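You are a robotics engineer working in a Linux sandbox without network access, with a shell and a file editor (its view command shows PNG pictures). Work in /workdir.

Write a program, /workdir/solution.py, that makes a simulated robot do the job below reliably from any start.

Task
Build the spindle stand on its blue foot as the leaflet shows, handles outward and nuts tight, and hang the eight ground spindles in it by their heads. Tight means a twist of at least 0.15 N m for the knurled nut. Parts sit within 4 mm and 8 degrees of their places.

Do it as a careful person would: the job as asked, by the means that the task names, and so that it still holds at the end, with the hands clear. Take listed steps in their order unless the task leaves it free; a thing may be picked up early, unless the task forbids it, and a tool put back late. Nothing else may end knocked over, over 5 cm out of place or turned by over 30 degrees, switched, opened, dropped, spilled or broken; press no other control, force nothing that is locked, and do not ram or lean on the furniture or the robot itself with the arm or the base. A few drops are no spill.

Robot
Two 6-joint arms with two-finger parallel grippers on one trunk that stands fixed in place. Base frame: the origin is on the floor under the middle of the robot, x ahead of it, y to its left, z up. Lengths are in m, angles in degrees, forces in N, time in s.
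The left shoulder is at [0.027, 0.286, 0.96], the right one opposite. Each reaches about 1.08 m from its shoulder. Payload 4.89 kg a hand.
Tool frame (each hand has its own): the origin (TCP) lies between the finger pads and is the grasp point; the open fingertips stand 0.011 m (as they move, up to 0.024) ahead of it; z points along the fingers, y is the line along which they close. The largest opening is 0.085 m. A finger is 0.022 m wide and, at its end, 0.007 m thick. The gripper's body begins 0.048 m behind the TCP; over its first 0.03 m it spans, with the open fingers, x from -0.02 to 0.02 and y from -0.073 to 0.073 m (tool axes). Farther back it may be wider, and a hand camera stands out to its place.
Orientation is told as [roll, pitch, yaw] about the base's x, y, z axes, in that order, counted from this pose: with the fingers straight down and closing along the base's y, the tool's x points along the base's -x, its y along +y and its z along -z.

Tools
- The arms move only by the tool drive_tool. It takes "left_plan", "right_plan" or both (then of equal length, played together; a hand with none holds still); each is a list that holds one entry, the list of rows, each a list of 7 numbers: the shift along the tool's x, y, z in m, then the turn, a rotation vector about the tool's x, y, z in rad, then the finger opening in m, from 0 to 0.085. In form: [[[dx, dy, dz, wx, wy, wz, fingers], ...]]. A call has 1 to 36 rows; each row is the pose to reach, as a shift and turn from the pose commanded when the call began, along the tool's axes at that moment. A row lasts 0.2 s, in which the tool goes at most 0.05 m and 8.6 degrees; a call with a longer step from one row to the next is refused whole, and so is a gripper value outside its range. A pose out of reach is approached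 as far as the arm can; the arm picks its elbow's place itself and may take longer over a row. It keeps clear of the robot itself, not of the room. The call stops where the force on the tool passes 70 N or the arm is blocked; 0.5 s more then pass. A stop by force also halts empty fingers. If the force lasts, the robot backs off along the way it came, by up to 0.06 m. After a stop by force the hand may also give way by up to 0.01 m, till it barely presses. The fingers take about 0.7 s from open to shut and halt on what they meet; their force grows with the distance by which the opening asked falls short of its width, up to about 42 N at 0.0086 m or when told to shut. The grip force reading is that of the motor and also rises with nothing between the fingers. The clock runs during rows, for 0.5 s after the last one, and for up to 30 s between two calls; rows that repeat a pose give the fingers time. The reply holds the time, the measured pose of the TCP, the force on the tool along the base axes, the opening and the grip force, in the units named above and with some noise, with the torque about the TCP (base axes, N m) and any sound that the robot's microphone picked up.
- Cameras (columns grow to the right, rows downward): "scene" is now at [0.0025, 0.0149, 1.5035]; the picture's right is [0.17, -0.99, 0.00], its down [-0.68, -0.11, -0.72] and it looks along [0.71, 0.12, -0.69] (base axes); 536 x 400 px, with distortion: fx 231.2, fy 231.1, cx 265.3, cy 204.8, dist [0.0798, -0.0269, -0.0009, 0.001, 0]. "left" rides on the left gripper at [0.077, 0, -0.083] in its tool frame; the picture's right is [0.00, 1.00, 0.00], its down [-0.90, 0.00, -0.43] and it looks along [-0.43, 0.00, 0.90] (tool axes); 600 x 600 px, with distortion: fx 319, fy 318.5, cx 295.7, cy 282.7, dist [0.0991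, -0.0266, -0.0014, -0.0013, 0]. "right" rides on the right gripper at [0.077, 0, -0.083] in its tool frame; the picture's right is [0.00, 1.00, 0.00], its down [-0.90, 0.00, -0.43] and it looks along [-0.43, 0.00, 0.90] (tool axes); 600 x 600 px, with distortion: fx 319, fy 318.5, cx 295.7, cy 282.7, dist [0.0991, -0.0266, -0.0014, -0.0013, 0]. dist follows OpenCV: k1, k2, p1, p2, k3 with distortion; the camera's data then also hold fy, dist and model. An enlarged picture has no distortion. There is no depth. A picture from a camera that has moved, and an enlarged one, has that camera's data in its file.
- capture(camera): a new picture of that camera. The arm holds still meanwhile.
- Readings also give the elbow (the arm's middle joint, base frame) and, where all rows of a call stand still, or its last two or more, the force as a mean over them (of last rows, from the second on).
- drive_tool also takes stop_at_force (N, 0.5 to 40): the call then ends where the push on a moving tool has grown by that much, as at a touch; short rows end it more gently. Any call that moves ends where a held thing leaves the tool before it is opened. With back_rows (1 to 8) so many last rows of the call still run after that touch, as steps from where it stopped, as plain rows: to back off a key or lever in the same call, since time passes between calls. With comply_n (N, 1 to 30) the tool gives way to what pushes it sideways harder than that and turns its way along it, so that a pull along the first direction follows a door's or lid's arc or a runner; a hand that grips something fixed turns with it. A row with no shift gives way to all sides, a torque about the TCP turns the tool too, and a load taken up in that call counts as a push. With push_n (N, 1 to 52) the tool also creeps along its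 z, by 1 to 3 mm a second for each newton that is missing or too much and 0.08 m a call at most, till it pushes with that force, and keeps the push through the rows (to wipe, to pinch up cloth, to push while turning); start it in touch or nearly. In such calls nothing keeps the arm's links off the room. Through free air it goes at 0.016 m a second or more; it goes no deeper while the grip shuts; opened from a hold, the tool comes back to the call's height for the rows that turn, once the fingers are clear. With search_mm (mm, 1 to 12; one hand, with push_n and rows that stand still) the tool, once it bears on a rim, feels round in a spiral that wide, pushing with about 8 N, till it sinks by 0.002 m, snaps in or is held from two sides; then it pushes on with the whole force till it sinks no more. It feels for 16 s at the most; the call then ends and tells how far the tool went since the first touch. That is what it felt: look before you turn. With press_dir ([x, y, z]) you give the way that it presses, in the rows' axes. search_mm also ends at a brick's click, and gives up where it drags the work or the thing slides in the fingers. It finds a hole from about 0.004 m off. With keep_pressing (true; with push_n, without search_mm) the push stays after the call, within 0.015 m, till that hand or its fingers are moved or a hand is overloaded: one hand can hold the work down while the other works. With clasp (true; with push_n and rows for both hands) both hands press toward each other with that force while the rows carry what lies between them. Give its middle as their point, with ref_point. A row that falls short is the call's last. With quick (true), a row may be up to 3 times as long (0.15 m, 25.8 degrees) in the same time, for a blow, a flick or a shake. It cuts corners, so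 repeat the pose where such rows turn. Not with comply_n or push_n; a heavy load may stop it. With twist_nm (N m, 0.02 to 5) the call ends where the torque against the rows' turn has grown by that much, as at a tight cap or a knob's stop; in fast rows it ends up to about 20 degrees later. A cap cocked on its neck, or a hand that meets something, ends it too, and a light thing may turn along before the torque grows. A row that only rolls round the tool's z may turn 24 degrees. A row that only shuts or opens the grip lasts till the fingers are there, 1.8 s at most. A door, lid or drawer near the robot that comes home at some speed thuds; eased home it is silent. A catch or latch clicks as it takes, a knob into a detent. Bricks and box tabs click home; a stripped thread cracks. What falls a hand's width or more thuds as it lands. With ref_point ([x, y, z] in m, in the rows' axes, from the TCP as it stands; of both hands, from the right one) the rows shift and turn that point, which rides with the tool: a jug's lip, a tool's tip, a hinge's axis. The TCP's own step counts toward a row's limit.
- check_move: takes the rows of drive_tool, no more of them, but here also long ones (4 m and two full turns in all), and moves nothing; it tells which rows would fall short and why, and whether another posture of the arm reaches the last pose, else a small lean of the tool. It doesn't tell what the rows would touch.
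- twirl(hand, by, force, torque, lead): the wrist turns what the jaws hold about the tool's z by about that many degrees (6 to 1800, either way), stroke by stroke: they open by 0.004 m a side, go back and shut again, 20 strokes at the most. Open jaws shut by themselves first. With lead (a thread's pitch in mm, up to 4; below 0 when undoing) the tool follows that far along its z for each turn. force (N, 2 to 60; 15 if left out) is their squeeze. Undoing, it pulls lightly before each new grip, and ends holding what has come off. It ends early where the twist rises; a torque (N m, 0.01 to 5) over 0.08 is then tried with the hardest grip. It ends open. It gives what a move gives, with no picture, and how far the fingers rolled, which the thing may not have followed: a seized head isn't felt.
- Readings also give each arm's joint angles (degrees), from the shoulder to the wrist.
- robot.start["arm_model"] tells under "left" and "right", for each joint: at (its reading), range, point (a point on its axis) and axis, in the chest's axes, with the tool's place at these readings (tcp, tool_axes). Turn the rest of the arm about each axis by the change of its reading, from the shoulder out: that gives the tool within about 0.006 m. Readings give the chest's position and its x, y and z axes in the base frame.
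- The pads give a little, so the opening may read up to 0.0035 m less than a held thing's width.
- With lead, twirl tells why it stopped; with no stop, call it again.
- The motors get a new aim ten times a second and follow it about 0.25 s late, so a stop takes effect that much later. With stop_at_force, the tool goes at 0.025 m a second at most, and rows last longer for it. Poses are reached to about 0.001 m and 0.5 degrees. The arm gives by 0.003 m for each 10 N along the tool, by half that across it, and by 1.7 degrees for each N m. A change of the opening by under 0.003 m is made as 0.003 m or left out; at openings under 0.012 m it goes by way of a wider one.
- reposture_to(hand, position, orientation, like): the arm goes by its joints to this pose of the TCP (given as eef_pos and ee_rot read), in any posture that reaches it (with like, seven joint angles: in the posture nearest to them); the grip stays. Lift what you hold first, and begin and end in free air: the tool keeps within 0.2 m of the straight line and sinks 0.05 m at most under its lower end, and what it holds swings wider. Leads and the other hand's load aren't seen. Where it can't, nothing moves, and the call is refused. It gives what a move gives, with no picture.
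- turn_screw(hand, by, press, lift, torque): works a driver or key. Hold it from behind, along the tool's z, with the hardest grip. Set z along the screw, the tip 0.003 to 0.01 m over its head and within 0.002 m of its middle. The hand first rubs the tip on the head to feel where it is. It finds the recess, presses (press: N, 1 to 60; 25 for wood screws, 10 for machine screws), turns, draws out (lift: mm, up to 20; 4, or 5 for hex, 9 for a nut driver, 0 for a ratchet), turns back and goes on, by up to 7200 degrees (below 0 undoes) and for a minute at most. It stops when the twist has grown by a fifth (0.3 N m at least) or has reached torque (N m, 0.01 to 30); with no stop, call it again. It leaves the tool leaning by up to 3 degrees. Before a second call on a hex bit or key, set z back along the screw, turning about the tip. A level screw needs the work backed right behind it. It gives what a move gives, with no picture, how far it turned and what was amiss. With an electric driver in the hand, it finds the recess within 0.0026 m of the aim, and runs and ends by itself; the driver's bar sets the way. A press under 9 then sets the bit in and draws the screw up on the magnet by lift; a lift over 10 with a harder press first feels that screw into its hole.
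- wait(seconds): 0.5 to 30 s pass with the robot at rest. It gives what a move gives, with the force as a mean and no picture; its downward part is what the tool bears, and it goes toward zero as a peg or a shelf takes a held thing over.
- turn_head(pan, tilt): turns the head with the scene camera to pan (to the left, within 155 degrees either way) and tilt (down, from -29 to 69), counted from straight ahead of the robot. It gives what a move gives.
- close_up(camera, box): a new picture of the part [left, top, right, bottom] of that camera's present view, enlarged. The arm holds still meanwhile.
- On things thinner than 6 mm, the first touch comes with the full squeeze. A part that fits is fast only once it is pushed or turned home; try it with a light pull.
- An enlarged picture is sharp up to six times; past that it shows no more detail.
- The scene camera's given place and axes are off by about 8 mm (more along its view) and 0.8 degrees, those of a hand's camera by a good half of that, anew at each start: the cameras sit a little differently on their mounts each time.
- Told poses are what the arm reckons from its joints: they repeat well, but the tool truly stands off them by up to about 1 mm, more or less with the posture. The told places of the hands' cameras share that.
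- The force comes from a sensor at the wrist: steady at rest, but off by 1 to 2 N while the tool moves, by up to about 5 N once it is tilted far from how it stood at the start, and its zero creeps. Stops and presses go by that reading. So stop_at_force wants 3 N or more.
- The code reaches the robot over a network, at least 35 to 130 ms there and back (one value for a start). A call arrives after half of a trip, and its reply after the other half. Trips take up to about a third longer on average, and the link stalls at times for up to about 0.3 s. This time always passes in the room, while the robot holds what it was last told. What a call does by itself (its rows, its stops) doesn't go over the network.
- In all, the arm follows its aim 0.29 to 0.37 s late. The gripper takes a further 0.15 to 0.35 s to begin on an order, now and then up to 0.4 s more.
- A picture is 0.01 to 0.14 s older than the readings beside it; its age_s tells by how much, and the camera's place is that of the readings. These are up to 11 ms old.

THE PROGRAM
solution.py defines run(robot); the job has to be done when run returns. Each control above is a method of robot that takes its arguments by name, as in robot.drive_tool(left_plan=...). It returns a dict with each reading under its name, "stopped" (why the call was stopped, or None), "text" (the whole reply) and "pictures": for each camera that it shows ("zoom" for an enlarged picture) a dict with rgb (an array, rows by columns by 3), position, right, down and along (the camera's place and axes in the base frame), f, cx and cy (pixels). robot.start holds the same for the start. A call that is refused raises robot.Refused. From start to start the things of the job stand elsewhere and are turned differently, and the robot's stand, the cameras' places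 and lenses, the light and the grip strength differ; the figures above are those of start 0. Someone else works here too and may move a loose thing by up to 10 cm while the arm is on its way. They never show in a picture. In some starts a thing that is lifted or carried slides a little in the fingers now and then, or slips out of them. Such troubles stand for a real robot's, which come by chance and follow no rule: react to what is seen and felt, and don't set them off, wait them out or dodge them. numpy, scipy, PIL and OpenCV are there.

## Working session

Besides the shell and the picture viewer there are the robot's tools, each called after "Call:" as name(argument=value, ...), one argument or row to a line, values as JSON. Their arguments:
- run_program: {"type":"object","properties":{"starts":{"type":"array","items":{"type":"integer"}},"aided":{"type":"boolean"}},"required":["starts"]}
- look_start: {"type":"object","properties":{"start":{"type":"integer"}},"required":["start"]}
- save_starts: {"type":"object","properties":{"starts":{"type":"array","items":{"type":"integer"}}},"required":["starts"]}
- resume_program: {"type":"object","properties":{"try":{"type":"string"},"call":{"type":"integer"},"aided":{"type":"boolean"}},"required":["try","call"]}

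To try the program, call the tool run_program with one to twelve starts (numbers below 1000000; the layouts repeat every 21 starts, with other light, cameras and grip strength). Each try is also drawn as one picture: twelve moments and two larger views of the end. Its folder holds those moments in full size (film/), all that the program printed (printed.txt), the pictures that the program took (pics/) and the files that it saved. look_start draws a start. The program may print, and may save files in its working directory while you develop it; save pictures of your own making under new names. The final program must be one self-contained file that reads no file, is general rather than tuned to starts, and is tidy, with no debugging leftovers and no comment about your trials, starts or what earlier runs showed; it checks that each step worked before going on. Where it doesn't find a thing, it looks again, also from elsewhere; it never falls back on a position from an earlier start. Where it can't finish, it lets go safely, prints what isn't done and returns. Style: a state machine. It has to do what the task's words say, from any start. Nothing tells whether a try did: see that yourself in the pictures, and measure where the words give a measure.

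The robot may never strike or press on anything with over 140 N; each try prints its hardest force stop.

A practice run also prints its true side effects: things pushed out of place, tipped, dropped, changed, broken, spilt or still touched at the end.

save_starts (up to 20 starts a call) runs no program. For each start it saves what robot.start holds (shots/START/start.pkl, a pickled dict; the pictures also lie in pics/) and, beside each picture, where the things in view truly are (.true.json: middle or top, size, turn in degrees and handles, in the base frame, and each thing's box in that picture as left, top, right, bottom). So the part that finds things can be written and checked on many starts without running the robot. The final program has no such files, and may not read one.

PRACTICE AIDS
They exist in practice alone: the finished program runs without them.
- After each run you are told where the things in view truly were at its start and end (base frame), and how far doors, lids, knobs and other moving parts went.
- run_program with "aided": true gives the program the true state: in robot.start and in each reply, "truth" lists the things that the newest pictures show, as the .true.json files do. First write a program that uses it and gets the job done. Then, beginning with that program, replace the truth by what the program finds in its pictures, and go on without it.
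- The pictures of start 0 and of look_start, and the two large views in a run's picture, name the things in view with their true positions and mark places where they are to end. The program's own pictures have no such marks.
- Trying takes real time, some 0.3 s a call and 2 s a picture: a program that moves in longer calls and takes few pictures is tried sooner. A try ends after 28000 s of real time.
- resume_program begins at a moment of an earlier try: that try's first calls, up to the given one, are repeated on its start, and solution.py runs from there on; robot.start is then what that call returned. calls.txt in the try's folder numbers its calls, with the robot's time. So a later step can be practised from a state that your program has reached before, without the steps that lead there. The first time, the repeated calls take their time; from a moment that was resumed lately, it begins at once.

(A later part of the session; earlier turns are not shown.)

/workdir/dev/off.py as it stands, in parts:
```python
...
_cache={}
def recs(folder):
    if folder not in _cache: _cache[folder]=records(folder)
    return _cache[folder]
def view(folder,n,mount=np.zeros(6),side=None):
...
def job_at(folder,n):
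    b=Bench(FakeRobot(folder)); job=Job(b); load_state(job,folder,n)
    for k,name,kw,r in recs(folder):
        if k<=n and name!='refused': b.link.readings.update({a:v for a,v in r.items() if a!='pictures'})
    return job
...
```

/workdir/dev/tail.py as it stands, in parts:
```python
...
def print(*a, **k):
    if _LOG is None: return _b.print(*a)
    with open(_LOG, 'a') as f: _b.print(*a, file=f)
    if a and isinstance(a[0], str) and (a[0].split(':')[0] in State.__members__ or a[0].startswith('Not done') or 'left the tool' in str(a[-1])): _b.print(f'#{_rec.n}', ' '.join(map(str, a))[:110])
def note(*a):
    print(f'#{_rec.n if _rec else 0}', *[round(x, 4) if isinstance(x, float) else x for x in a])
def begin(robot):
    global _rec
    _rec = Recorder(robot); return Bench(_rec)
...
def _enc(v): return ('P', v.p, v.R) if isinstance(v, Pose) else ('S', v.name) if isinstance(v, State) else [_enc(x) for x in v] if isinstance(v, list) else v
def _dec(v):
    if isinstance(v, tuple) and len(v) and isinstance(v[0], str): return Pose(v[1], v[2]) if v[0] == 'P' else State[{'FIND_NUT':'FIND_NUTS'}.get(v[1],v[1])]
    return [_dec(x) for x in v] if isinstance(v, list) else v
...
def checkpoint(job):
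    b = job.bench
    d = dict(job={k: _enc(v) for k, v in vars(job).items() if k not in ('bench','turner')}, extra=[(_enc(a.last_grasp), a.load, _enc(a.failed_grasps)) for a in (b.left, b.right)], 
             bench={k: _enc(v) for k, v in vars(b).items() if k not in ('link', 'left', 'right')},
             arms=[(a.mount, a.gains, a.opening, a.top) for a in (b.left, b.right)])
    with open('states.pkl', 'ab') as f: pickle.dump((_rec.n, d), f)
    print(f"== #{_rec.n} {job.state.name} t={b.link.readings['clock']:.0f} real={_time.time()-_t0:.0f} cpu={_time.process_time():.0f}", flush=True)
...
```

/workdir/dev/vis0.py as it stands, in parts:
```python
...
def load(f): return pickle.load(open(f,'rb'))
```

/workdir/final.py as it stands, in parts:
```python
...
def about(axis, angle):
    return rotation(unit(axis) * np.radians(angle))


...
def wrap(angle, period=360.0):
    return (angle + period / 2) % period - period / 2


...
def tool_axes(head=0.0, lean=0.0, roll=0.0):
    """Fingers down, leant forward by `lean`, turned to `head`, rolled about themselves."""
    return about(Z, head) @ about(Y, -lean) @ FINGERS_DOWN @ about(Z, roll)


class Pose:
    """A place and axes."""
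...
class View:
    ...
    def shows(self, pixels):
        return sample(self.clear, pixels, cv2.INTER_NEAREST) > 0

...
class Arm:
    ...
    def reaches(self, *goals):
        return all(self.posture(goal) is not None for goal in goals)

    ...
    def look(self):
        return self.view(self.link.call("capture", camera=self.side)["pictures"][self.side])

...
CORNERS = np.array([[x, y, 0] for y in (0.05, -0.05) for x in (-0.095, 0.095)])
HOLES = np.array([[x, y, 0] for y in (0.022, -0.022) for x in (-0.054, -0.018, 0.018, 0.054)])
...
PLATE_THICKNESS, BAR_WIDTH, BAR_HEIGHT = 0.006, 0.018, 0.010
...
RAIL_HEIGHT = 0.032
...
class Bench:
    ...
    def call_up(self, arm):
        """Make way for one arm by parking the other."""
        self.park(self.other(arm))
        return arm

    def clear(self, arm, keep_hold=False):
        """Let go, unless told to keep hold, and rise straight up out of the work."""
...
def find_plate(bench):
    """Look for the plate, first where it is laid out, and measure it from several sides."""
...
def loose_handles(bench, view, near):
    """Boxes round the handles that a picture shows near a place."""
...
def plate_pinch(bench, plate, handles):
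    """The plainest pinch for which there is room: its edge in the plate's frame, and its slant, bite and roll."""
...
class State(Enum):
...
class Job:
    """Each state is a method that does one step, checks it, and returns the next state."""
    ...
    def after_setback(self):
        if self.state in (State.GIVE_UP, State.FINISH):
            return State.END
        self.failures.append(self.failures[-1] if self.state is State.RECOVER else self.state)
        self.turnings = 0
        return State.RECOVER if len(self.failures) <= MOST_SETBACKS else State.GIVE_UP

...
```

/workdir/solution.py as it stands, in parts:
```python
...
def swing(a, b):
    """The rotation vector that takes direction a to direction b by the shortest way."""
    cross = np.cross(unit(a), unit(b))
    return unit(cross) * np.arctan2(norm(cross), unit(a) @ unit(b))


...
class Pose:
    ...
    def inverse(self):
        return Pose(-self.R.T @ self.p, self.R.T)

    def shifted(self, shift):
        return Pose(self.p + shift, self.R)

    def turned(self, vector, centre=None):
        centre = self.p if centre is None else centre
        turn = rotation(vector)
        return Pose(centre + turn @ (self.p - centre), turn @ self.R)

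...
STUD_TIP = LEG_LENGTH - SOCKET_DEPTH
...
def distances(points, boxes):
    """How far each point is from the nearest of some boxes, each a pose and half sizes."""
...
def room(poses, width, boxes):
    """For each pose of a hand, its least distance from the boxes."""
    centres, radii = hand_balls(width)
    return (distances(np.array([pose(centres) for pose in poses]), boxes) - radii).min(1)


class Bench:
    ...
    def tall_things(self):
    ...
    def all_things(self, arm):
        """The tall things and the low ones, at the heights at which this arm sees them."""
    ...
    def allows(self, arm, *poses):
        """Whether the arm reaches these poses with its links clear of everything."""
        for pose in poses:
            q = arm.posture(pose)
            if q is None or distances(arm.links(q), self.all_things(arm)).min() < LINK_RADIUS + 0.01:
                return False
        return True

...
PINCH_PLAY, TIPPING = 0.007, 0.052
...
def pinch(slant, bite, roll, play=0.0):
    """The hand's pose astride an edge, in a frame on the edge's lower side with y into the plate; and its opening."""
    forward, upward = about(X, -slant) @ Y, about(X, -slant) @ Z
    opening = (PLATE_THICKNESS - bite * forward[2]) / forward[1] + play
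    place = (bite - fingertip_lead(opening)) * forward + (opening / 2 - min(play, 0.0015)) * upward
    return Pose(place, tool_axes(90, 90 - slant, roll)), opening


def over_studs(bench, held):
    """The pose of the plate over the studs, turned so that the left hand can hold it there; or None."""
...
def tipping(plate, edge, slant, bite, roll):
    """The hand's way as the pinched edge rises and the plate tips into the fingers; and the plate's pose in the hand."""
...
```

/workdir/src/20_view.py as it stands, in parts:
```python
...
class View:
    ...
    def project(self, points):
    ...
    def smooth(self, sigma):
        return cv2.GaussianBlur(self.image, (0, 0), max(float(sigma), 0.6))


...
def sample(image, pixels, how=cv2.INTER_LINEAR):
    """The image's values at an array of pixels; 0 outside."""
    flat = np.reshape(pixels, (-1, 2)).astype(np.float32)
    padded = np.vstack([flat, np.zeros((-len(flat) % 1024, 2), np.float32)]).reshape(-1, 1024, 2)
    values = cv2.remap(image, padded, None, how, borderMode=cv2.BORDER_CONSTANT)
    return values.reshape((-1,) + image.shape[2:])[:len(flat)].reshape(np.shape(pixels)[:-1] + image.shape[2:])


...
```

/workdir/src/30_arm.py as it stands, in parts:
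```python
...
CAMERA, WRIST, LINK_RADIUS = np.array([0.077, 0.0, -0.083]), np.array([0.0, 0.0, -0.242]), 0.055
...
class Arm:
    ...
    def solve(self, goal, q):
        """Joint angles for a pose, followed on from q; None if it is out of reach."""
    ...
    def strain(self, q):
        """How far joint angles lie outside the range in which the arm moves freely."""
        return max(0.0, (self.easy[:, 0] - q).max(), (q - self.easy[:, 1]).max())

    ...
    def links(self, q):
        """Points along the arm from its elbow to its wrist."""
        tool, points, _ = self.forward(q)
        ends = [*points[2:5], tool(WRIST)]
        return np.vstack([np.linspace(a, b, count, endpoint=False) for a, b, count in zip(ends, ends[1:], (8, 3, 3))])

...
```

View /workdir/runs/056_start432/film.png

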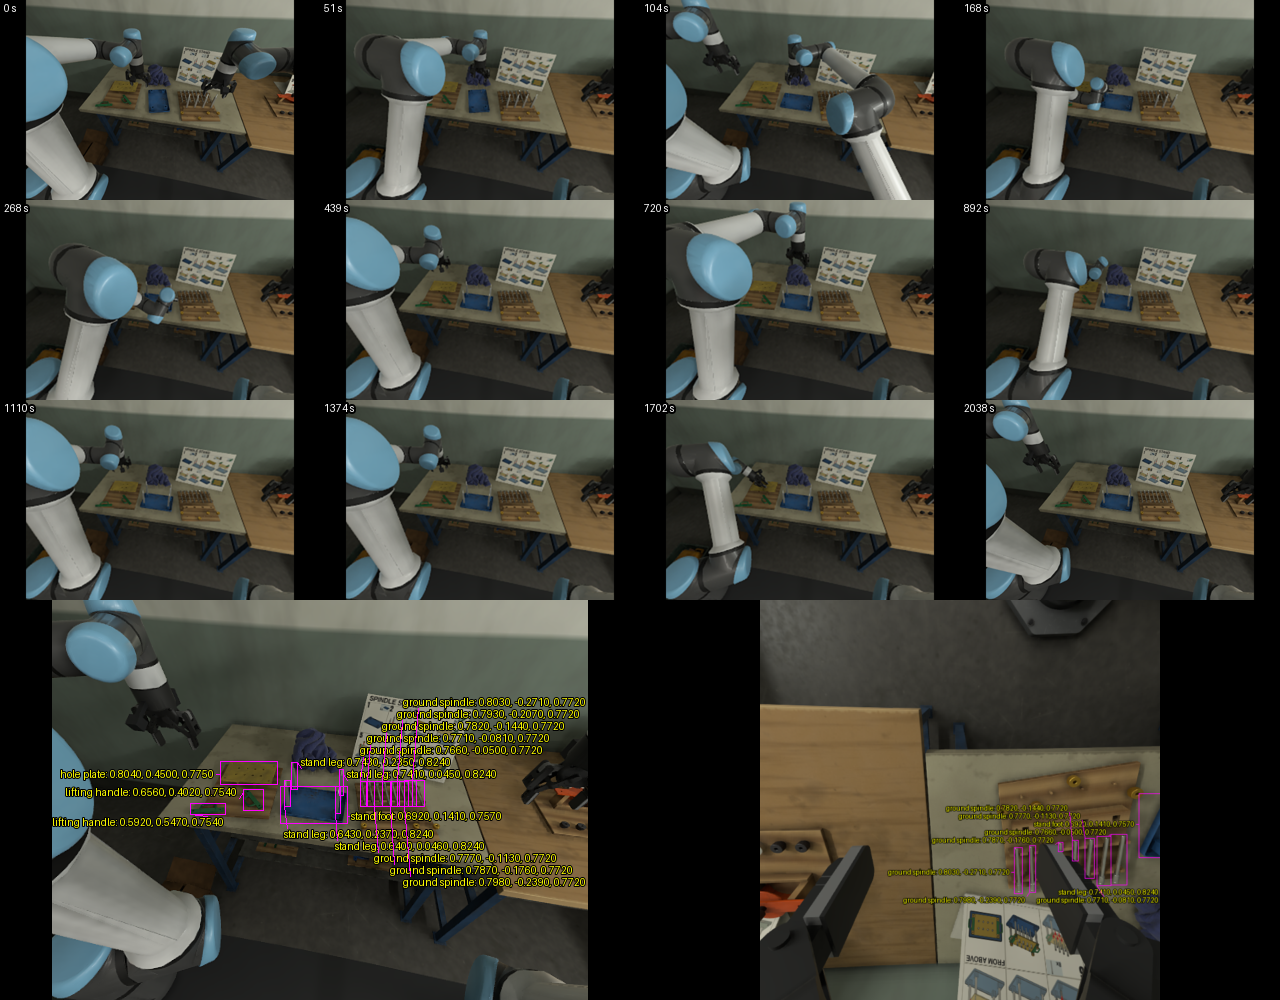

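```bash
cd /workdir && cat dev/plate.py dev/build.sh; sed -n 100,165p src/30_arm.py; cat > dev/toplate.py <<'E'
def run(robot):
    job = start_job(robot) if 'start_job' in globals() else None
E
cat dev/all.py; cat dev/tail.py | head -90
```

```text
def run(robot):
    job = Job(begin(robot))
    while job.state is not State.END and not job.bench.handles_on:
        checkpoint(job)
        try:
            job.state = getattr(job, job.state.name.lower())()
        except Exception as setback:
            note(setback if isinstance(setback, Setback) else __import__("traceback").format_exc())
            print(f"{job.state.name}: {setback}")
            job.state = job.after_setback()
#!/bin/bash
cd /workdir; cat src/*.py dev/tail.py "$@" > solution.py; python3 -m py_compile solution.py
        return float(self.reading("width"))

    def forward(self, q):
        """The tool's pose, and a point and the axis of each joint, at joint angles q."""
        frame, points, axes = Pose(np.zeros(3)), [], []
        for point, axis, change in zip(self.points, self.axes, q - self.q0):
            points.append(frame(point))
            axes.append(frame.R @ axis)
            turn = rotation(axis * change)
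            frame = frame @ Pose(point - turn @ point, turn)
        return frame @ self.tool0, np.array(points), np.array(axes)

    def solve(self, goal, q):
        """Joint angles for a pose, followed on from q; None if it is out of reach."""
        q = q.copy()
        for _ in range(60):
            tool, points, axes = self.forward(q)
            error = np.r_[goal.p - tool.p, 0.3 * cv2.Rodrigues(goal.R @ tool.R.T)[0].ravel()]
            if norm(error) < 2e-4:
                return q
            J = np.vstack([np.cross(axes, tool.p - points).T, 0.3 * axes.T])
            step = np.linalg.solve(J.T @ J + 1e-5 * np.eye(6), J.T @ error)
            q += step * min(1.0, 0.35 / np.abs(step).max())
            q[2] = max(q[2], self.limits[2, 0])
        return None

    def strain(self, q):
        """How far joint angles lie outside the range in which the arm moves freely."""
        return max(0.0, (self.easy[:, 0] - q).max(), (q - self.easy[:, 1]).max())

    def posture(self, goal):
        """Joint angles that reach a pose without strain, or None."""
        start = self.tool0.turned(swing(self.tool0.R[:, 2], goal.R[:, 2]))
        q = self.solve(Pose(goal.p, start.R), self.q0)
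        q = None if q is None else self.solve(goal, q)
        if q is None:
            return None
        q[5] = wrap(q[5], 2 * np.pi)
        return None if self.strain(q) else q

    def links(self, q):
        """Points along the arm from its elbow to its wrist."""
        tool, points, _ = self.forward(q)
        ends = [*points[2:5], tool(WRIST)]
        return np.vstack([np.linspace(a, b, count, endpoint=False) for a, b, count in zip(ends, ends[1:], (8, 3, 3))])

    def balls(self, postures):
        """For each posture, the centres of balls that outline the arm, its hand and its load; and their radii."""
        hand, radii = hand_balls(self.opening or self.width)
        centres = np.array([np.vstack([self.forward(q)[0](np.vstack([hand, self.load])), self.links(q)]) for q in postures])
        radii = np.r_[radii, np.full(len(self.load), 0.006)]
        return centres, np.r_[radii, np.full(centres.shape[1] - len(radii), LINK_RADIUS)]

    def reaches(self, *goals):
        return all(self.posture(goal) is not None for goal in goals)

    def failed_at(self, grasp):
        """Whether a grasp much like this one has been tried in vain."""
        return any(norm(grasp.p - old.p) < 0.008 and turn_between(grasp, old) < 14 for old in self.failed_grasps)

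    def bearing(self, point):
        return heading(point - self.base)

    def plan(self, poses, origin):
        """Poses as the rows of a call, counted from `origin`."""
        back = origin.inverse()
def run(robot):
    Job(begin(robot)).run()

# ======== development only
import pickle, os, time as _time
np.set_printoptions(precision=4, suppress=True, linewidth=200)
Arm.force = property(lambda s: s.reading("force"))
class Recorder:
    def __init__(s, robot):
        s._r = robot; s.start = robot.start; s.Refused = robot.Refused; s.n = 0; s.log = []
        s._save('start', {}, robot.start)
    def _save(s, name, kw, r):
        r = dict(r); pics = {}
        for k, p in r.get('pictures', {}).items():
            p = dict(p); f = f'i{s.n:04d}_{k}.png'; cv2.imwrite(f, p['rgb'][:, :, ::-1]); p['rgb'] = f; pics[k] = p
        r['pictures'] = pics
        with open('rec.pkl', 'ab') as f: pickle.dump((s.n, name, kw, r), f)
    def __getattr__(s, name):
        def f(**kw):
            try: r = getattr(s._r, name)(**kw)
            except s.Refused as e:
                with open('rec.pkl', 'ab') as g: pickle.dump((s.n, 'refused', kw, {'text': str(e)}), g)
                raise
            s.n += 1; s._save(name, kw, r)
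            x = extra(r)
            if x and x != 'every row is in reach' and name not in ('close_up', 'twirl') and (not x.startswith('stopped in row') or '|' in x): print(f'   [{s.n} {name}]', x[:400])
            return r
        return f
def extra(r):
    skip = ('stops so far', 'left_', 'right_', 'clock', 'chest', 'head', 'left joints', 'right joints', 'pictures', 'truth', 'taken')
    return ' | '.join(l for l in r['text'].split('\n') if l and not l.startswith(skip))
def info(a, tag=''):
    l = a.link.readings; d = a.side
    print(f"{tag:12s}#{a.link.robot.n} t={l['clock']} p={l[d+'_eef_pos']} r={l[d+'_ee_rot']} F={l[d+'_force']} T={l[d+'_wrist_torque']} w={l[d+'_width']} g={l[d+'_gripper_force']}", 'STOP' if l['stopped'] else '')
def truth(link, name):
    return [(t['centre'], t['yaw'], t['tilt']) for t in link.readings.get('truth') or [] if name in t['name']]
def records(folder):
    out = []
    with open(f'/workdir/runs/{folder}/rec.pkl', 'rb') as f:
        while True:
            try: out.append(pickle.load(f))
            except EOFError: return out
def with_pics(folder, r):
    r = dict(r); r['pictures'] = {k: dict(p, rgb=cv2.imread(f'/workdir/runs/{folder}/' + p['rgb'])[:, :, ::-1].copy()) for k, p in r['pictures'].items()}
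    return r
class Resumed:
    def __init__(s, robot, folder):
        s._r = robot; s.now = robot.start; s.start = with_pics(folder, records(folder)[0][3]); s.Refused = robot.Refused
    def __getattr__(s, n): return getattr(s._r, n)
def resumed(robot, folder, n):
    r = Resumed(robot, folder); rec = Recorder(r); rec.n = n; link = Link(rec); link.readings.update(r.now)
    return link
_rec = None
import builtins as _b
_LOG = None if os.getcwd() == '/workdir' else 'log.txt'
def print(*a, **k):
    if _LOG is None: return _b.print(*a)
    with open(_LOG, 'a') as f: _b.print(*a, file=f)
    if a and isinstance(a[0], str) and (a[0].split(':')[0] in State.__members__ or a[0].startswith('Not done') or 'left the tool' in str(a[-1])): _b.print(f'#{_rec.n}', ' '.join(map(str, a))[:110])
def note(*a):
    print(f'#{_rec.n if _rec else 0}', *[round(x, 4) if isinstance(x, float) else x for x in a])
def begin(robot):
    global _rec
    _rec = Recorder(robot); return Bench(_rec)
def save(bench, name):
    d = {k: v for k, v in vars(bench).items() if k not in ('link', 'left', 'right')}
    enc = lambda v: ('P', v.p, v.R) if isinstance(v, Pose) else [enc(x) for x in v] if isinstance(v, list) else v
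    d = {k: enc(v) for k, v in d.items()}
    pickle.dump((_rec.n, d, [(a.mount, a.gains, a.opening, a.top) for a in (bench.left, bench.right)]), open(f'state_{name}.pkl', 'wb'))
    print('SAVED', name, _rec.n)
def restore(robot, folder, name):
    global _rec
    n, d, arms = pickle.load(open(f'/workdir/runs/{folder}/state_{name}.pkl', 'rb'))
    r = Resumed(robot, folder); _rec = Recorder(r); _rec.n = n; b = Bench(_rec); b.link.readings.update(r.now)
    dec = lambda v: Pose(v[1], v[2]) if isinstance(v, tuple) and len(v) == 3 and isinstance(v[0], str) else [dec(x) for x in v] if isinstance(v, list) else v
    for k, v in d.items():
        if k != 'top': setattr(b, k, dec(v))
    for a, s in zip((b.left, b.right), arms): a.mount, a.gains, a.opening, a.top = (*s, 0.74)[:4]
    return b
def _enc(v): return ('P', v.p, v.R) if isinstance(v, Pose) else ('S', v.name) if isinstance(v, State) else [_enc(x) for x in v] if isinstance(v, list) else v
def _dec(v):
    if isinstance(v, tuple) and len(v) and isinstance(v[0], str): return Pose(v[1], v[2]) if v[0] == 'P' else State[{'FIND_NUT':'FIND_NUTS'}.get(v[1],v[1])]
    return [_dec(x) for x in v] if isinstance(v, list) else v
_t0 = _time.time()
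def checkpoint(job):
    b = job.bench
    d = dict(job={k: _enc(v) for k, v in vars(job).items() if k not in ('bench','turner')}, extra=[(_enc(a.last_grasp), a.load, _enc(a.failed_grasps)) for a in (b.left, b.right)], 
             bench={k: _enc(v) for k, v in vars(b).items() if k not in ('link', 'left', 'right')},
             arms=[(a.mount, a.gains, a.opening, a.top) for a in (b.left, b.right)])
    with open('states.pkl', 'ab') as f: pickle.dump((_rec.n, d), f)
    print(f"== #{_rec.n} {job.state.name} t={b.link.readings['clock']:.0f} real={_time.time()-_t0:.0f} cpu={_time.process_time():.0f}", flush=True)
def states(folder):
```

View /workdir/pics/ends056.png

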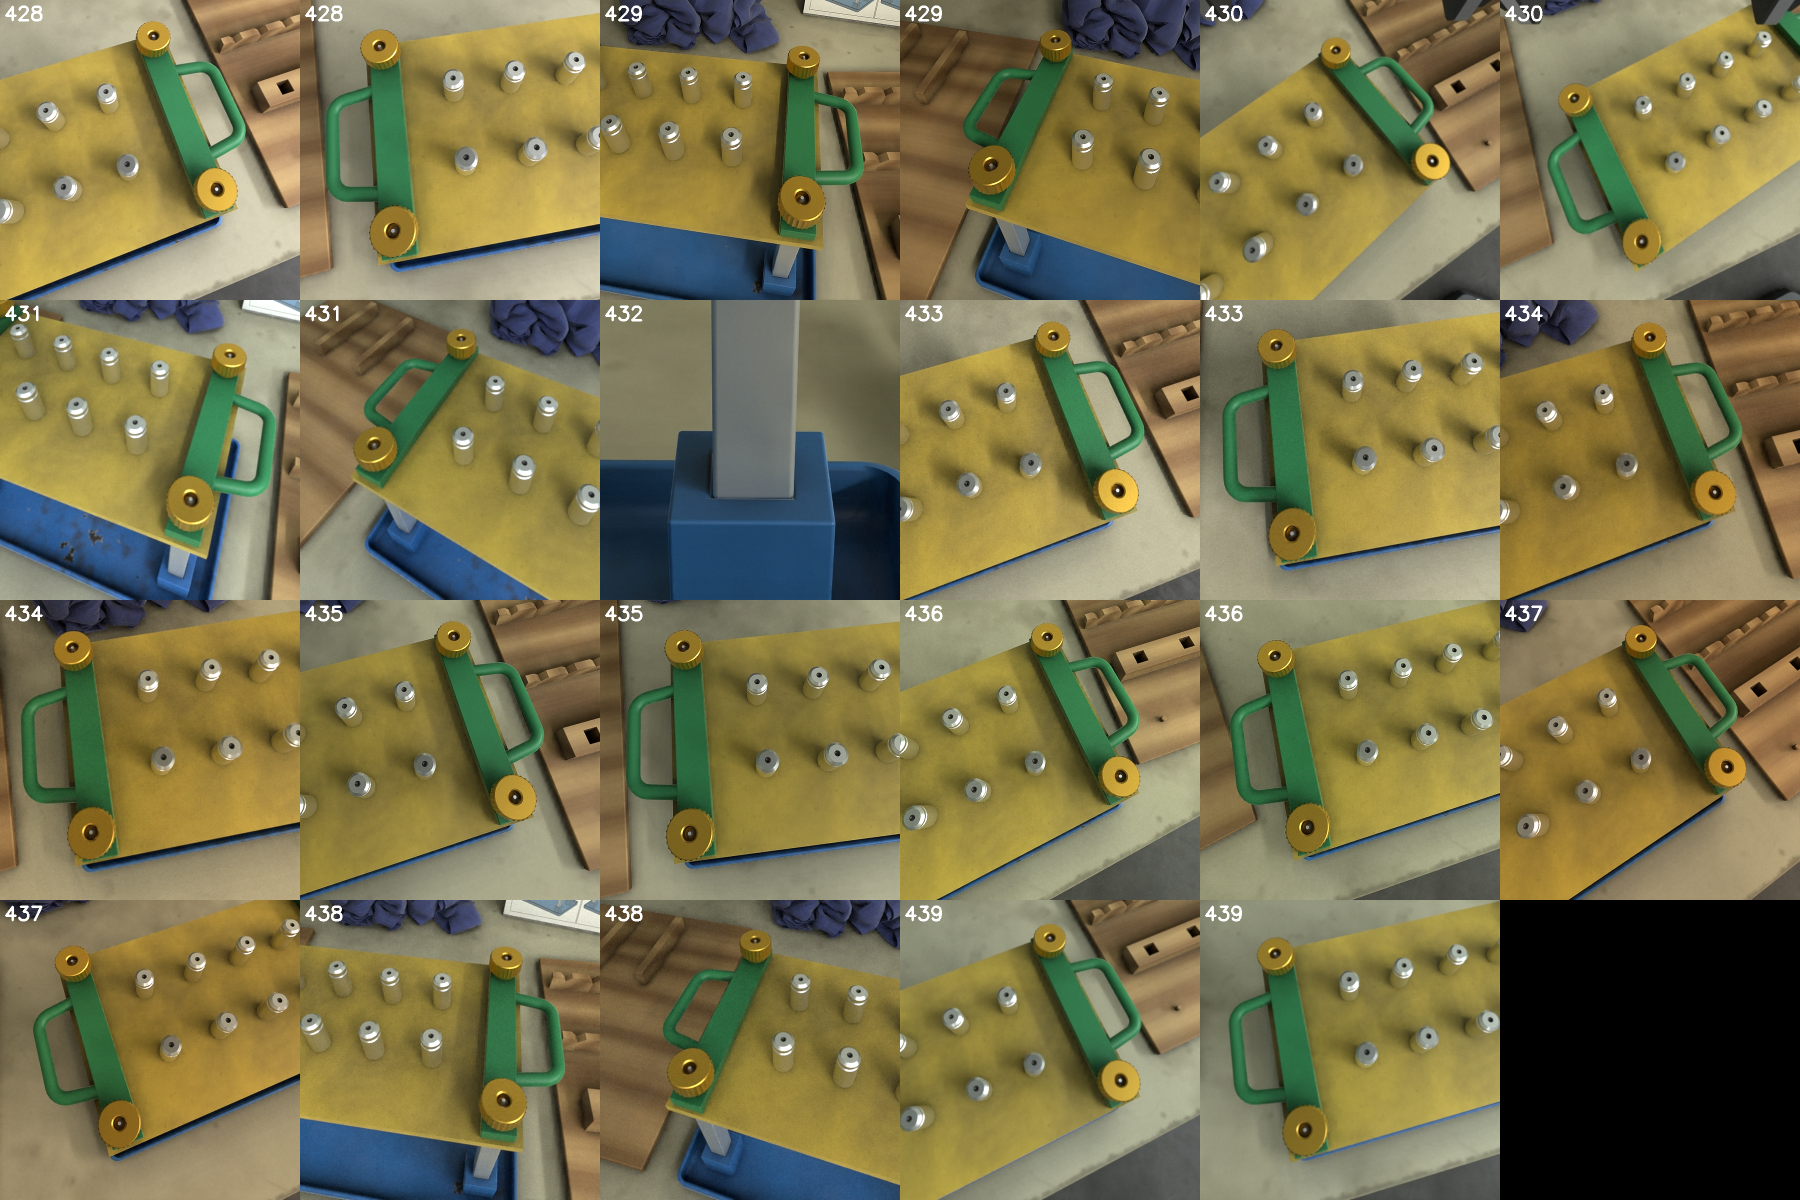

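```bash
cd /workdir && cat > dev/toplate.py <<'E'
def run(robot):
    job = Job(begin(robot))
    while job.state is not State.FETCH_PLATE and job.state is not State.END:
        checkpoint(job)
        try:
            job.state = getattr(job, job.state.name.lower())()
        except Exception as setback:
            print(f"{job.state.name}: {setback}")
            job.state = job.after_setback()
    checkpoint(job)
    bench = job.bench
    bench.call_up(bench.left)
    plate = find_plate(bench)
    note("plate", plate.p, plate.yaw, plate.tilt, "top", bench.top, "stand", bench.stand.p, bench.stand.yaw)
    handles = loose_handles(bench, bench.left.look(), plate.p)
    pickle.dump((_enc(plate), [(_enc(p), h) for p, h in handles]), open('plate.pkl', 'wb'))
    if plate.tilt < 2 and abs(plate.p[2] - PLATE_THICKNESS - RAIL_HEIGHT - bench.top) < 0.003:
        bench.rails = Pose(plate.p, about(Z, wrap(plate.yaw + 90, 180) - 90))
    note("pinch found", plate_pinch(bench, plate, handles)[1])
    checkpoint(job)
E
dev/build.sh dev/toplate.py
```

```text
(no output)
```

Call:
run_program(
  starts=[432],
  aided=true,
)

```text
start 432: the program ran to its end; ended at 289 s after 182 calls; force stops 0; side effects: none; picture: runs/057_start432/film.png
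truly, at the start (base frame, m): stand foot middle [0.711, 0.136, 0.757], turned 14.0 degrees; hole plate middle [0.804, 0.453, 0.775], turned -86.0 degrees; lifting handle middle [0.594, 0.546, 0.754], turned 14.0 degrees; lifting handle middle [0.658, 0.401, 0.754], turned 136.0 degrees; stand leg middle [0.651, -0.092, 0.83], turned -80.0 degrees; stand leg middle [0.661, -0.151, 0.83], turned -80.0 degrees; stand leg middle [0.671, -0.21, 0.83], turned -80.0 degrees; stand leg middle [0.681, -0.269, 0.83], turned -80.0 degrees; ground spindle middle [0.766, -0.05, 0.772], turned -80.0 degrees; ground spindle middle [0.771, -0.081, 0.772], turned -80.0 degrees; ground spindle middle [0.777, -0.113, 0.772], turned -80.0 degrees; ground spindle middle [0.782, -0.145, 0.772], turned -80.0 degrees; ground spindle middle [0.787, -0.176, 0.772], turned -80.0 degrees; ground spindle middle [0.793, -0.208, 0.772], turned -80.0 degrees; ground spindle middle [0.798, -0.239, 0.772], turned -80.0 degrees; ground spindle middle [0.803, -0.271, 0.772], turned -80.0 degrees
truly, at the end (base frame, m): stand foot middle [0.693, 0.139, 0.757], turned 90.0 degrees; hole plate middle [0.804, 0.453, 0.775], turned -86.0 degrees; lifting handle middle [0.594, 0.546, 0.754], turned 14.0 degrees; lifting handle middle [0.658, 0.401, 0.754], turned 136.0 degrees; stand leg middle [0.743, 0.234, 0.824], turned 0.0 degrees; stand leg middle [0.743, 0.044, 0.824], turned 0.0 degrees; stand leg middle [0.643, 0.234, 0.824], turned 0.0 degrees; stand leg middle [0.643, 0.044, 0.824], turned -90.0 degrees; ground spindle middle [0.766, -0.05, 0.772], turned -80.0 degrees; ground spindle middle [0.771, -0.081, 0.772], turned -80.0 degrees; ground spindle middle [0.777, -0.113, 0.772], turned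 -80.0 degrees; ground spindle middle [0.782, -0.144, 0.772], turned -80.0 degrees; ground spindle middle [0.787, -0.176, 0.772], turned -80.0 degrees; ground spindle middle [0.793, -0.208, 0.772], turned -80.0 degrees; ground spindle middle [0.798, -0.239, 0.772], turned -80.0 degrees; ground spindle middle [0.803, -0.271, 0.772], turned -80.0 degrees
```

```bash
cd /workdir && cp final_055.py solution.py && tail -12 runs/057_start432/log.txt | cut -c1-250
```

```text
#164 hover [ 0.1034 -0.0686  0.    ] 0.9531
#164 leg in hand 0.0
#168 down [  0.5583   0.1239 -11.8986] [ 0.2 -0.3 -1.1]
#169 home [  0.5838   0.0332 -29.8929] [0.5 0.1 1. ]
#172 seated [-0.018  -0.0009  0.1066] 0.0364 0.9444
== #172 FETCH_PLATE t=277 real=246 cpu=23
#181   fit plate_shape [0.8037 0.455  0.7774] -85.533 0.1231 0.8068
#181 plate [0.8037 0.455  0.7774] -85.533 0.1231 top 0.7391 stand [0.6925 0.1408 0.7731] -89.9957
#182 handle [0.5797 0.543  0.7561] 12.0 [0.68, 0.16]
#182 handle [0.6697 0.391  0.7561] 138.0 [0.52, 0.16]
#182 pinch found None
== #182 FETCH_PLATE t=288 real=268 cpu=35
```

```bash
cd /workdir && cmp solution.py final_055.py && cat > /tmp/t.py <<'E'
exec(open('/workdir/dev/off.py').read())
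from collections import Counter
note=lambda *a:None
F='057_start432'
job=job_at(F,182); bench=job.bench; arm=bench.left
p,h=pickle.load(open(f'/workdir/runs/{F}/plate.pkl','rb')); plate=_dec(p); handles=[(_dec(a),b) for a,b in h]
things=bench.all_things(arm); C=Counter()
print('easy',np.degrees(arm.easy).round(1).tolist())
for turn,half in ((0,0.064),(90,0.108),(180,0.064),(270,0.108)):
  for aside in (0.0,0.03,-0.03,0.05,-0.05,0.068,-0.068):
    if abs(aside)+half>=0.14: continue
    edge=Pose(about(Z,turn)@[aside,-half,-PLATE_THICKNESS],about(Z,turn))
    for slant,bite,roll in product(range(0,56,5),(0.018,0.013),(90,-90)):
        hold,opening=pinch(slant,bite,roll,PINCH_PLAY); grasp=plate@edge@hold
        way_in=[grasp.shifted(-b*grasp.R[:,2]) for b in (0,0.02,0.05)]
        tipped,held=tipping(plate,edge,slant,bite,roll)
        if room([*way_in,tipped[-1]],opening,things).min()<=0.001: why='room'
        elif not bench.allows(arm,grasp,way_in[-1],tipped[-1]): why='reach'
        elif over_studs(bench,held) is None: why='over_studs'
        else: why='ok'
        C[turn,roll,why]+=1
for k in sorted(C): print(k,C[k])
edge=Pose([0,-0.064,-PLATE_THICKNESS])
for roll in (90,-90):
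  for aside in (0,0.05,-0.05):
    held=(edge.shifted(aside*X)@pinch(0,0.018,roll)[0]).inverse()
    over=bench.stand@Pose((STUD_TIP+PLATE_THICKNESS+0.008)*Z)
    for down in (0,0.04):
        hand=(over@held.inverse()).shifted(-down*Z)
        start=arm.tool0.turned(swing(arm.tool0.R[:,2],hand.R[:,2])); q=arm.solve(Pose(hand.p,start.R),arm.q0); q=None if q is None else arm.solve(hand,q)
        print(roll,aside,down,hand.p,None if q is None else (np.degrees(q).round(1),round(np.degrees(arm.strain(q)),2),round(distances(arm.links(q),things).min()-LINK_RADIUS,4)),room([hand],0.03,bench.tall_things()))
E
python3 /tmp/t.py; sed -n 66,86p src/30_arm.py
```

```text
easy [[-165.0, 165.0], [-90.0, 107.0], [16.0, 150.0], [-63.0, 270.0], [22.0, 138.0], [-169.0, 169.0]]
(0, -90, 'over_studs') 63
(0, -90, 'reach') 35
(0, -90, 'room') 70
(0, 90, 'over_studs') 63
(0, 90, 'reach') 35
(0, 90, 'room') 70
(90, -90, 'reach') 23
(90, -90, 'room') 49
(90, 90, 'reach') 13
(90, 90, 'room') 59
(180, -90, 'reach') 112
(180, -90, 'room') 56
(180, 90, 'reach') 112
(180, 90, 'room') 56
(270, -90, 'over_studs') 43
(270, -90, 'room') 29
(270, 90, 'over_studs') 43
(270, 90, 'room') 29
90 0 0 [0.6226 0.1407 0.9141] (array([ 22.7,  55.3, 116.8, 262. , 112.7, -90. ]), np.float64(0.0), np.float64(0.0284)) [0.0744]
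90 0 0.04 [0.6226 0.1407 0.8741] (array([ 22.7,  61.2, 114.2, 265.4, 112.7, -90. ]), np.float64(0.0), np.float64(-0.0044)) [0.0744]
90 0.05 0 [0.6226 0.0907 0.9141] (array([ 28.9,  56.2, 111. , 257.3, 118.9, -90. ]), np.float64(0.0), np.float64(0.0238)) [0.027]
90 0.05 0.04 [0.6226 0.0907 0.8741] (array([ 28.9,  61.8, 108.6, 260.5, 118.9, -90. ]), np.float64(0.0), np.float64(-0.0124)) [0.027]
90 -0.05 0 [0.6226 0.1907 0.9141] (array([ 15.7,  54.8, 121.8, 266.5, 105.7, -90. ]), np.float64(0.0), np.float64(0.0358)) [0.027]
90 -0.05 0.04 [0.6226 0.1907 0.8741] (array([ 15.7,  61. , 119.1, 270.2, 105.7, -90. ]), np.float64(0.15), np.float64(0.007)) [0.027]
-90 0 0 [0.6226 0.1407 0.9141] (array([ 22.7,  55.3, 116.8, 262. , 112.7,  90. ]), np.float64(0.0), np.float64(0.0285)) [0.0744]
-90 0 0.04 [0.6226 0.1407 0.8741] (array([ 22.7,  61.2, 114.3, 265.5, 112.7,  90. ]), np.float64(0.0), np.float64(-0.0043)) [0.0744]
-90 0.05 0 [0.6226 0.0907 0.9141] (array([ 28.8,  56.2, 111.1, 257.3, 118.8,  90. ]), np.float64(0.0), np.float64(0.0239)) [0.027]
-90 0.05 0.04 [0.6226 0.0907 0.8741] (array([ 28.8,  61.8, 108.6, 260.5, 118.8,  90. ]), np.float64(0.0), np.float64(-0.0123)) [0.027]
-90 -0.05 0 [0.6226 0.1907 0.9141] (array([ 15.7,  54.7, 121.8, 266.6, 105.7,  90. ]), np.float64(0.0), np.float64(0.0359)) [0.027]
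-90 -0.05 0.04 [0.6226 0.1907 0.8741] (array([ 15.7,  61. , 119.2, 270.2, 105.7,  90. ]), np.float64(0.16), np.float64(0.0071)) [0.027]
    """One arm: its kinematics, its moves and its camera."""

    def __init__(self, link, side):
        self.link, self.side = link, side
        model = link.robot.start["arm_model"][side]
        chest = np.array(link.robot.start["chest position"])
        self.q0 = np.radians(model["at"])[MOVING_JOINTS]
        self.limits = np.radians(model["range"])[MOVING_JOINTS]
        self.easy = self.limits + np.outer(JOINT_MARGINS, [1, -1])
        self.easy[4] = WRIST_BEND
        self.points = np.array(model["point"])[MOVING_JOINTS] + chest
        self.axes = unit(np.array(model["axis"])[MOVING_JOINTS])
        self.tool0 = Pose(np.array(model["tcp"]) + chest,
                          Rotation.from_matrix(np.array(model["tool_axes"]).T).as_matrix())
        self.base = level(self.points[0])
        self.opening, self.load = FULL_OPEN, NO_LOAD
        self.mount = np.zeros(6)
        self.gains = np.ones(3)
        self.top = USUAL_BENCH
        self.failed_grasps, self.last_grasp = [], None
```

```bash
cd /workdir && grep -n "LINK_RADIUS\b.*=\|WRIST =\|JOINT_MARGINS.*=" src/*.py; grep -n -A32 "^class Plan" src/20_view.py; cat > /tmp/t.py <<'E'
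exec(open('/workdir/dev/off.py').read())
import re,os
note=lambda *a:None
done={}
for log in sorted(glob.glob('/workdir/runs/0[345]*/log.txt'),reverse=True):
    F=log.split('/')[-2]; L=int(F.split('start')[1])%21
    txt=open(log).read()
    m=re.search(r'== #(\d+) FETCH_LEG',txt); m0=re.search(r'== #(\d+) PLACE_FOOT',txt)
    if L in done or not m or not m0 or '== #0 SURVEY' not in txt: continue
    done[L]=(F,int(m0.group(1)),int(m.group(1)))
pickle.dump(done,open('/tmp/layouts.pkl','wb'))
ims=[]
for L in sorted(done):
    F,n0,n1=done[L]; b=job_at(F,n1).bench
    ks=[k for k,name,kw,r in recs(F) if n0<k<n1 and name=='capture' and kw['camera']=='left'][:2]
    v=view(F,ks[1],b.left.mount)
    ys=b.stand.p[1]+np.arange(-0.15,0.16,0.02); xs=b.rack.p[0]+np.arange(-0.3,-0.08,0.002)
    P=np.array([[[x,y,b.top] for x in xs] for y in ys]); px=v.project(P); g=np.log(sample(v.smooth(1),px).mean(-1)+5)
    d=g[:,3:]-g[:,:-3]; e=xs[d.argmax(1)]+0.003
    print(L,F,'rack %.3f %.0f stand %.3f %.3f %.0f'%(b.rack.p[0],b.rack.yaw,*b.stand.p[:2],b.stand.yaw),'edge %.3f (%.3f..%.3f) rack-edge %.3f'%(np.median(e),*np.percentile(e,[15,85]),b.rack.p[0]-np.median(e)),'step %.2f'%np.median(d.max(1)))
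    _cache.clear()
E
python3 /tmp/t.py
```

```text
src/30_arm.py:8:JOINT_MARGINS, WRIST_BEND = np.radians([5, 5, 14, 3, 5, 6]), np.radians([22, 138])
src/30_arm.py:9:CAMERA, WRIST, LINK_RADIUS = np.array([0.077, 0.0, -0.083]), np.array([0.0, 0.0, -0.242]), 0.055
368:class Plan:
369-    """A square piece of a level plane, seen from above; rows run along x and columns along y."""
370-
371-    def __init__(self, centre, half, cell):
372-        self.cell = cell
373-        run = np.arange(-round(half / cell), round(half / cell) + 1) * cell
374-        self.points = centre + run[:, None, None] * X + run[None, :, None] * Y
375-
376-    def colours(self, view):
377-        """The colour of each cell in a picture, and whether the picture shows that cell."""
378-        pixels = view.project(self.points)
379-        middle = self.points[len(self.points) // 2, len(self.points) // 2]
380-        image = view.smooth(0.3 * self.cell * view.pixels_per_metre(middle))
381-        ahead = (self.points - view.pose.p) @ view.pose.R[:, 2] > 0.03
382-        return sample(image, pixels), view.shows(pixels) & ahead
383-
384-    def votes(self, views, test):
385-        """From 1 where the pictures show the colour to -1 where they do not; 0 where none shows."""
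386-        total = shown = 0.0
387-        for view in views:
388-            colours, seen = self.colours(view)
389-            total, shown = total + seen * (2.0 * test(colours) - 1), shown + seen
390-        return (total / np.maximum(shown, 1)).astype(np.float32)
391-
392-    def stencil(self, boxes, yaw, margin=0.0):
393-        """A mask of boxes (x, y, half length, half width), turned by yaw, on this plan's grid."""
394-        radius = max(np.hypot(abs(x) + a + margin, abs(y) + b + margin) for x, y, a, b in boxes)
395-        local = Plan(np.zeros(3), radius, self.cell).points @ about(Z, yaw)
396-        return np.any([(np.abs(local[..., 0] - x) <= a + margin) & (np.abs(local[..., 1] - y) <= b + margin)
397-                       for x, y, a, b in boxes], axis=0).astype(np.float32)
398-
399-    def match(self, votes, boxes, yaws, rim):
400-        """The pose at which the boxes hold the colour and a rim round them does not, and its score."""
0 044_start336 rack 0.775 2 stand 0.742 0.123 -90 edge 0.556 (0.511..0.599) rack-edge 0.219 step 2.43
1 044_start337 rack 0.718 0 stand 0.716 0.125 -90 edge 0.530 (0.485..0.577) rack-edge 0.188 step 2.52
2 044_start338 rack 0.789 -2 stand 0.744 0.160 -91 edge 0.552 (0.515..0.587) rack-edge 0.237 step 2.42
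3 040_start213 rack 0.716 0 stand 0.723 0.173 -89 edge 0.499 (0.462..0.541) rack-edge 0.217 step 2.33
4 030_start109 rack 0.762 -10 stand 0.745 0.190 -90 edge 0.589 (0.558..0.624) rack-edge 0.173 step 2.56
5 040_start215 rack 0.772 0 stand 0.753 0.222 -90 edge 0.581 (0.558..0.603) rack-edge 0.191 step 2.46
6 039_start132 rack 0.701 -2 stand 0.702 0.184 -81 edge 0.465 (0.426..0.520) rack-edge 0.236 step 2.24
7 035_start112 rack 0.768 6 stand 0.744 0.177 -89 edge 0.636 (0.608..0.666) rack-edge 0.132 step 3.35
8 039_start134 rack 0.766 0 stand 0.749 0.234 -90 edge 0.586 (0.560..0.617) rack-edge 0.180 step 2.47
9 035_start114 rack 0.738 8 stand 0.739 0.140 -90 edge 0.499 (0.458..0.538) rack-edge 0.239 step 2.25
10 052_start136 rack 0.645 -2 stand 0.658 0.139 -81 edge 0.496 (0.453..0.540) rack-edge 0.149 step 2.75
11 040_start221 rack 0.773 0 stand 0.771 0.271 -90 edge 0.602 (0.581..0.625) rack-edge 0.171 step 2.49
12 057_start432 rack 0.672 10 stand 0.692 0.141 -90 edge 0.451 (0.406..0.497) rack-edge 0.221 step 2.36
13 044_start328 rack 0.756 0 stand 0.760 0.254 -90 edge 0.614 (0.578..0.647) rack-edge 0.142 step 2.53
14 052_start392 rack 0.694 -6 stand 0.752 0.239 -90 edge 0.491 (0.460..0.524) rack-edge 0.203 step 2.24
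15 044_start330 rack 0.728 -2 stand 0.762 0.274 -90 edge 0.473 (0.451..0.500) rack-edge 0.255 step 2.35
16 044_start331 rack 0.768 -4 stand 0.740 0.183 -90 edge 0.575 (0.541..0.614) rack-edge 0.193 step 2.39
17 044_start332 rack 0.673 2 stand 0.676 0.111 -87 edge 0.458 (0.403..0.519) rack-edge 0.215 step 2.43
18 048_start354 rack 0.766 2 stand 0.747 0.134 -90 edge 0.589 (0.553..0.629) rack-edge 0.177 step 2.69
19 048_start355 rack 0.789 0 stand 0.738 0.199 -90 edge 0.588 (0.557..0.623) rack-edge 0.201 step 2.61
20 044_start335 rack 0.718 2 stand 0.714 0.136 -90 edge 0.516 (0.473..0.569) rack-edge 0.202 step 2.41
```

```bash
cd /workdir && cat > /tmp/t.py <<'E'
exec(open('/workdir/dev/off.py').read())
note=lambda *a:None
done=pickle.load(open('/tmp/layouts.pkl','rb'))
edges={}
for L in sorted(done):
    F,n0,n1=done[L]; b=job_at(F,n1).bench
    ks=[k for k,name,kw,r in recs(F) if k<n1 and name=='capture' and kw['camera']=='left']
    es=[]
    for k in ks:
        v=view(F,k,b.left.mount)
        ys=b.stand.p[1]+np.arange(-0.2,0.21,0.02); xs=b.rack.p[0]+np.arange(-0.27,-0.09,0.002)
        P=np.array([[[x,y,b.top] for x in xs] for y in ys]); px=v.project(P); g=np.log(sample(v.smooth(1),px).mean(-1)+5); ok=v.shows(px)
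        d=np.where(ok[:,3:]&ok[:,:-3],g[:,3:]-g[:,:-3],0)
        es+= [(y,xs[i]+0.003) for y,i,m in zip(ys,d.argmax(1),d.max(1)) if m>0.45]
    es=np.array(es); e=es[:,1]; edges[L]=np.median(e)
    print(L,'rack %.3f %.0f stand %.3f %.3f %.0f'%(b.rack.p[0],b.rack.yaw,*b.stand.p[:2],b.stand.yaw),'edge %.3f (%.3f..%.3f) rack-edge %.3f'%(np.median(e),*np.percentile(e,[20,80]),b.rack.p[0]-np.median(e)),len(e))
    _cache.clear()
pickle.dump(edges,open('/tmp/edges.pkl','wb'))
E
python3 /tmp/t.py
```

```text
0 rack 0.775 2 stand 0.742 0.123 -90 edge 0.622 (0.622..0.654) rack-edge 0.153 69
1 rack 0.718 0 stand 0.716 0.125 -90 edge 0.569 (0.567..0.571) rack-edge 0.149 42
2 rack 0.789 -2 stand 0.744 0.160 -91 edge 0.620 (0.618..0.672) rack-edge 0.169 83
3 rack 0.716 0 stand 0.723 0.173 -89 edge 0.569 (0.569..0.569) rack-edge 0.147 56
4 rack 0.762 -10 stand 0.745 0.190 -90 edge 0.621 (0.619..0.621) rack-edge 0.141 99
5 rack 0.772 0 stand 0.753 0.222 -90 edge 0.623 (0.623..0.625) rack-edge 0.149 80
6 rack 0.701 -2 stand 0.702 0.184 -81 edge 0.520 (0.520..0.576) rack-edge 0.181 104
7 rack 0.768 6 stand 0.744 0.177 -89 edge 0.623 (0.623..0.673) rack-edge 0.145 41
8 rack 0.766 0 stand 0.749 0.234 -90 edge 0.621 (0.619..0.621) rack-edge 0.145 70
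9 rack 0.738 8 stand 0.739 0.140 -90 edge 0.601 (0.571..0.631) rack-edge 0.137 96
10 rack 0.645 -2 stand 0.658 0.139 -81 edge 0.522 (0.520..0.522) rack-edge 0.123 19
11 rack 0.773 0 stand 0.771 0.271 -90 edge 0.620 (0.620..0.622) rack-edge 0.153 59
12 rack 0.672 10 stand 0.692 0.141 -90 edge 0.521 (0.512..0.521) rack-edge 0.151 38
13 rack 0.756 0 stand 0.760 0.254 -90 edge 0.621 (0.619..0.621) rack-edge 0.135 51
14 rack 0.694 -6 stand 0.752 0.239 -90 edge 0.521 (0.519..0.521) rack-edge 0.173 41
15 rack 0.728 -2 stand 0.762 0.274 -90 edge 0.571 (0.569..0.622) rack-edge 0.157 99
16 rack 0.768 -4 stand 0.740 0.183 -90 edge 0.621 (0.619..0.621) rack-edge 0.147 66
17 rack 0.673 2 stand 0.676 0.111 -87 edge 0.522 (0.520..0.564) rack-edge 0.151 91
18 rack 0.766 2 stand 0.747 0.134 -90 edge 0.619 (0.619..0.619) rack-edge 0.147 57
19 rack 0.789 0 stand 0.738 0.199 -90 edge 0.620 (0.620..0.666) rack-edge 0.169 75
20 rack 0.718 2 stand 0.714 0.136 -90 edge 0.571 (0.571..0.573) rack-edge 0.147 65
```

```bash
cd /workdir && cat > /tmp/t.py <<'E'
exec(open('/workdir/dev/off.py').read())
note=lambda *a:None
done=pickle.load(open('/tmp/layouts.pkl','rb'))
xs=np.arange(0.63,0.815,0.005)
print(' '*22+''.join(('%-4d'%round(x*100) if i%4==0 else '') for i,x in enumerate(xs)))
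for L in sorted(done):
    F,n0,n1=done[L]; b=job_at(F,n1).bench; real=b.stand; b.legs_in=[0,1,2,3]; b.standing_legs=[]
    for yaw in (-90,-82):
        row=''
        for x in xs:
            b.stand=Pose([x,real.p[1],real.p[2]],about(Z,yaw))
            oks=[over_studs(b,(Pose([aside,-0.064,-PLATE_THICKNESS])@pinch(0,0.018,90)[0]).inverse()) is not None for aside in (0,0.05,-0.05)]
            above=b.left.reaches(*[Pose(b.stand(p),tool_axes(b.stand.yaw+90)) for p in [*(CORNERS+0.2*Z),*(HOLES+0.29*Z)]])
            c='#' if oks[0] else '+' if any(oks) else '.'
            if not above: c='x'
            if abs(x-real.p[0])<=0.0025 and abs(wrap(real.yaw-yaw))<=4: c={'#':'O','+':'o','.':'!','x':'X'}[c]
            row+=c
        print('%2d rack %.3f yaw %d '%(L,b.rack.p[0],yaw),row)
    _cache.clear()
E
python3 /tmp/t.py
```

```text
                      63  65  67  69  71  73  75  77  79  81  
 0 rack 0.775 yaw -90  +#####################O#########++xxx
 0 rack 0.775 yaw -82  ##############################++xxxxx
 1 rack 0.718 yaw -90  ++###############O##++............xxx
 1 rack 0.718 yaw -82  #################++++...........xxxxx
 2 rack 0.789 yaw -90  ++++++++###############O#############
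 2 rack 0.789 yaw -82  ##################################+xx
 3 rack 0.716 yaw -90  .++++++++++########O##+++............
 3 rack 0.716 yaw -82  ++#################++++.............x
 4 rack 0.762 yaw -90  .....++++++++##########O#########+++.
 4 rack 0.762 yaw -82  +++++#########################++++...
 5 rack 0.772 yaw -90  ..........+++++++########O###########
 5 rack 0.772 yaw -82  +++++++++++#######################+++
 6 rack 0.701 yaw -90  ....++++++++#######++++..............
 6 rack 0.701 yaw -82  ++++##########O#+++++................
 7 rack 0.768 yaw -90  ..+++++++++############O#########+++.
 7 rack 0.768 yaw -82  +++###########################++++...
 8 rack 0.766 yaw -90  ............++++++######O###########+
 8 rack 0.766 yaw -82  ...+++++++++#####################++++
 9 rack 0.738 yaw -90  +++++#################O##+++.......xx
 9 rack 0.738 yaw -82  ######################++++.......xxxx
10 rack 0.645 yaw -90  +..................................xx
10 rack 0.645 yaw -82  #.....!..........................xxxx
11 rack 0.773 yaw -90  .................+++++######O########
11 rack 0.773 yaw -82  .........++++++++####################
12 rack 0.672 yaw -90  +++++#####..!+.....................xx
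12 rack 0.672 yaw -82  #######++++.......................xxx
13 rack 0.756 yaw -90  ...............++++++#####O########++
13 rack 0.756 yaw -82  .......++++++++#################++++.
14 rack 0.694 yaw -90  .............+++++.###..o............
14 rack 0.694 yaw -82  ....+++++++++#####...++..............
15 rack 0.728 yaw -90  .................+++++####O####+.....
15 rack 0.728 yaw -82  ..........++++++++##########++++.....
16 rack 0.768 yaw -90  ...+++++++++##########O###########++.
16 rack 0.768 yaw -82  ++++###########################++++..
17 rack 0.673 yaw -90  #########o++.....................xxxx
17 rack 0.673 yaw -82  ######++++.....................xxxxxx
18 rack 0.766 yaw -90  +++####################O#######++..xx
18 rack 0.766 yaw -82  ############################++++.xxxx
19 rack 0.789 yaw -90  ......++++++++########O##############
19 rack 0.789 yaw -82  +++++++#############################+
20 rack 0.718 yaw -90  ++++#############O##+++............xx
20 rack 0.718 yaw -82  #################++++............xxxx
```

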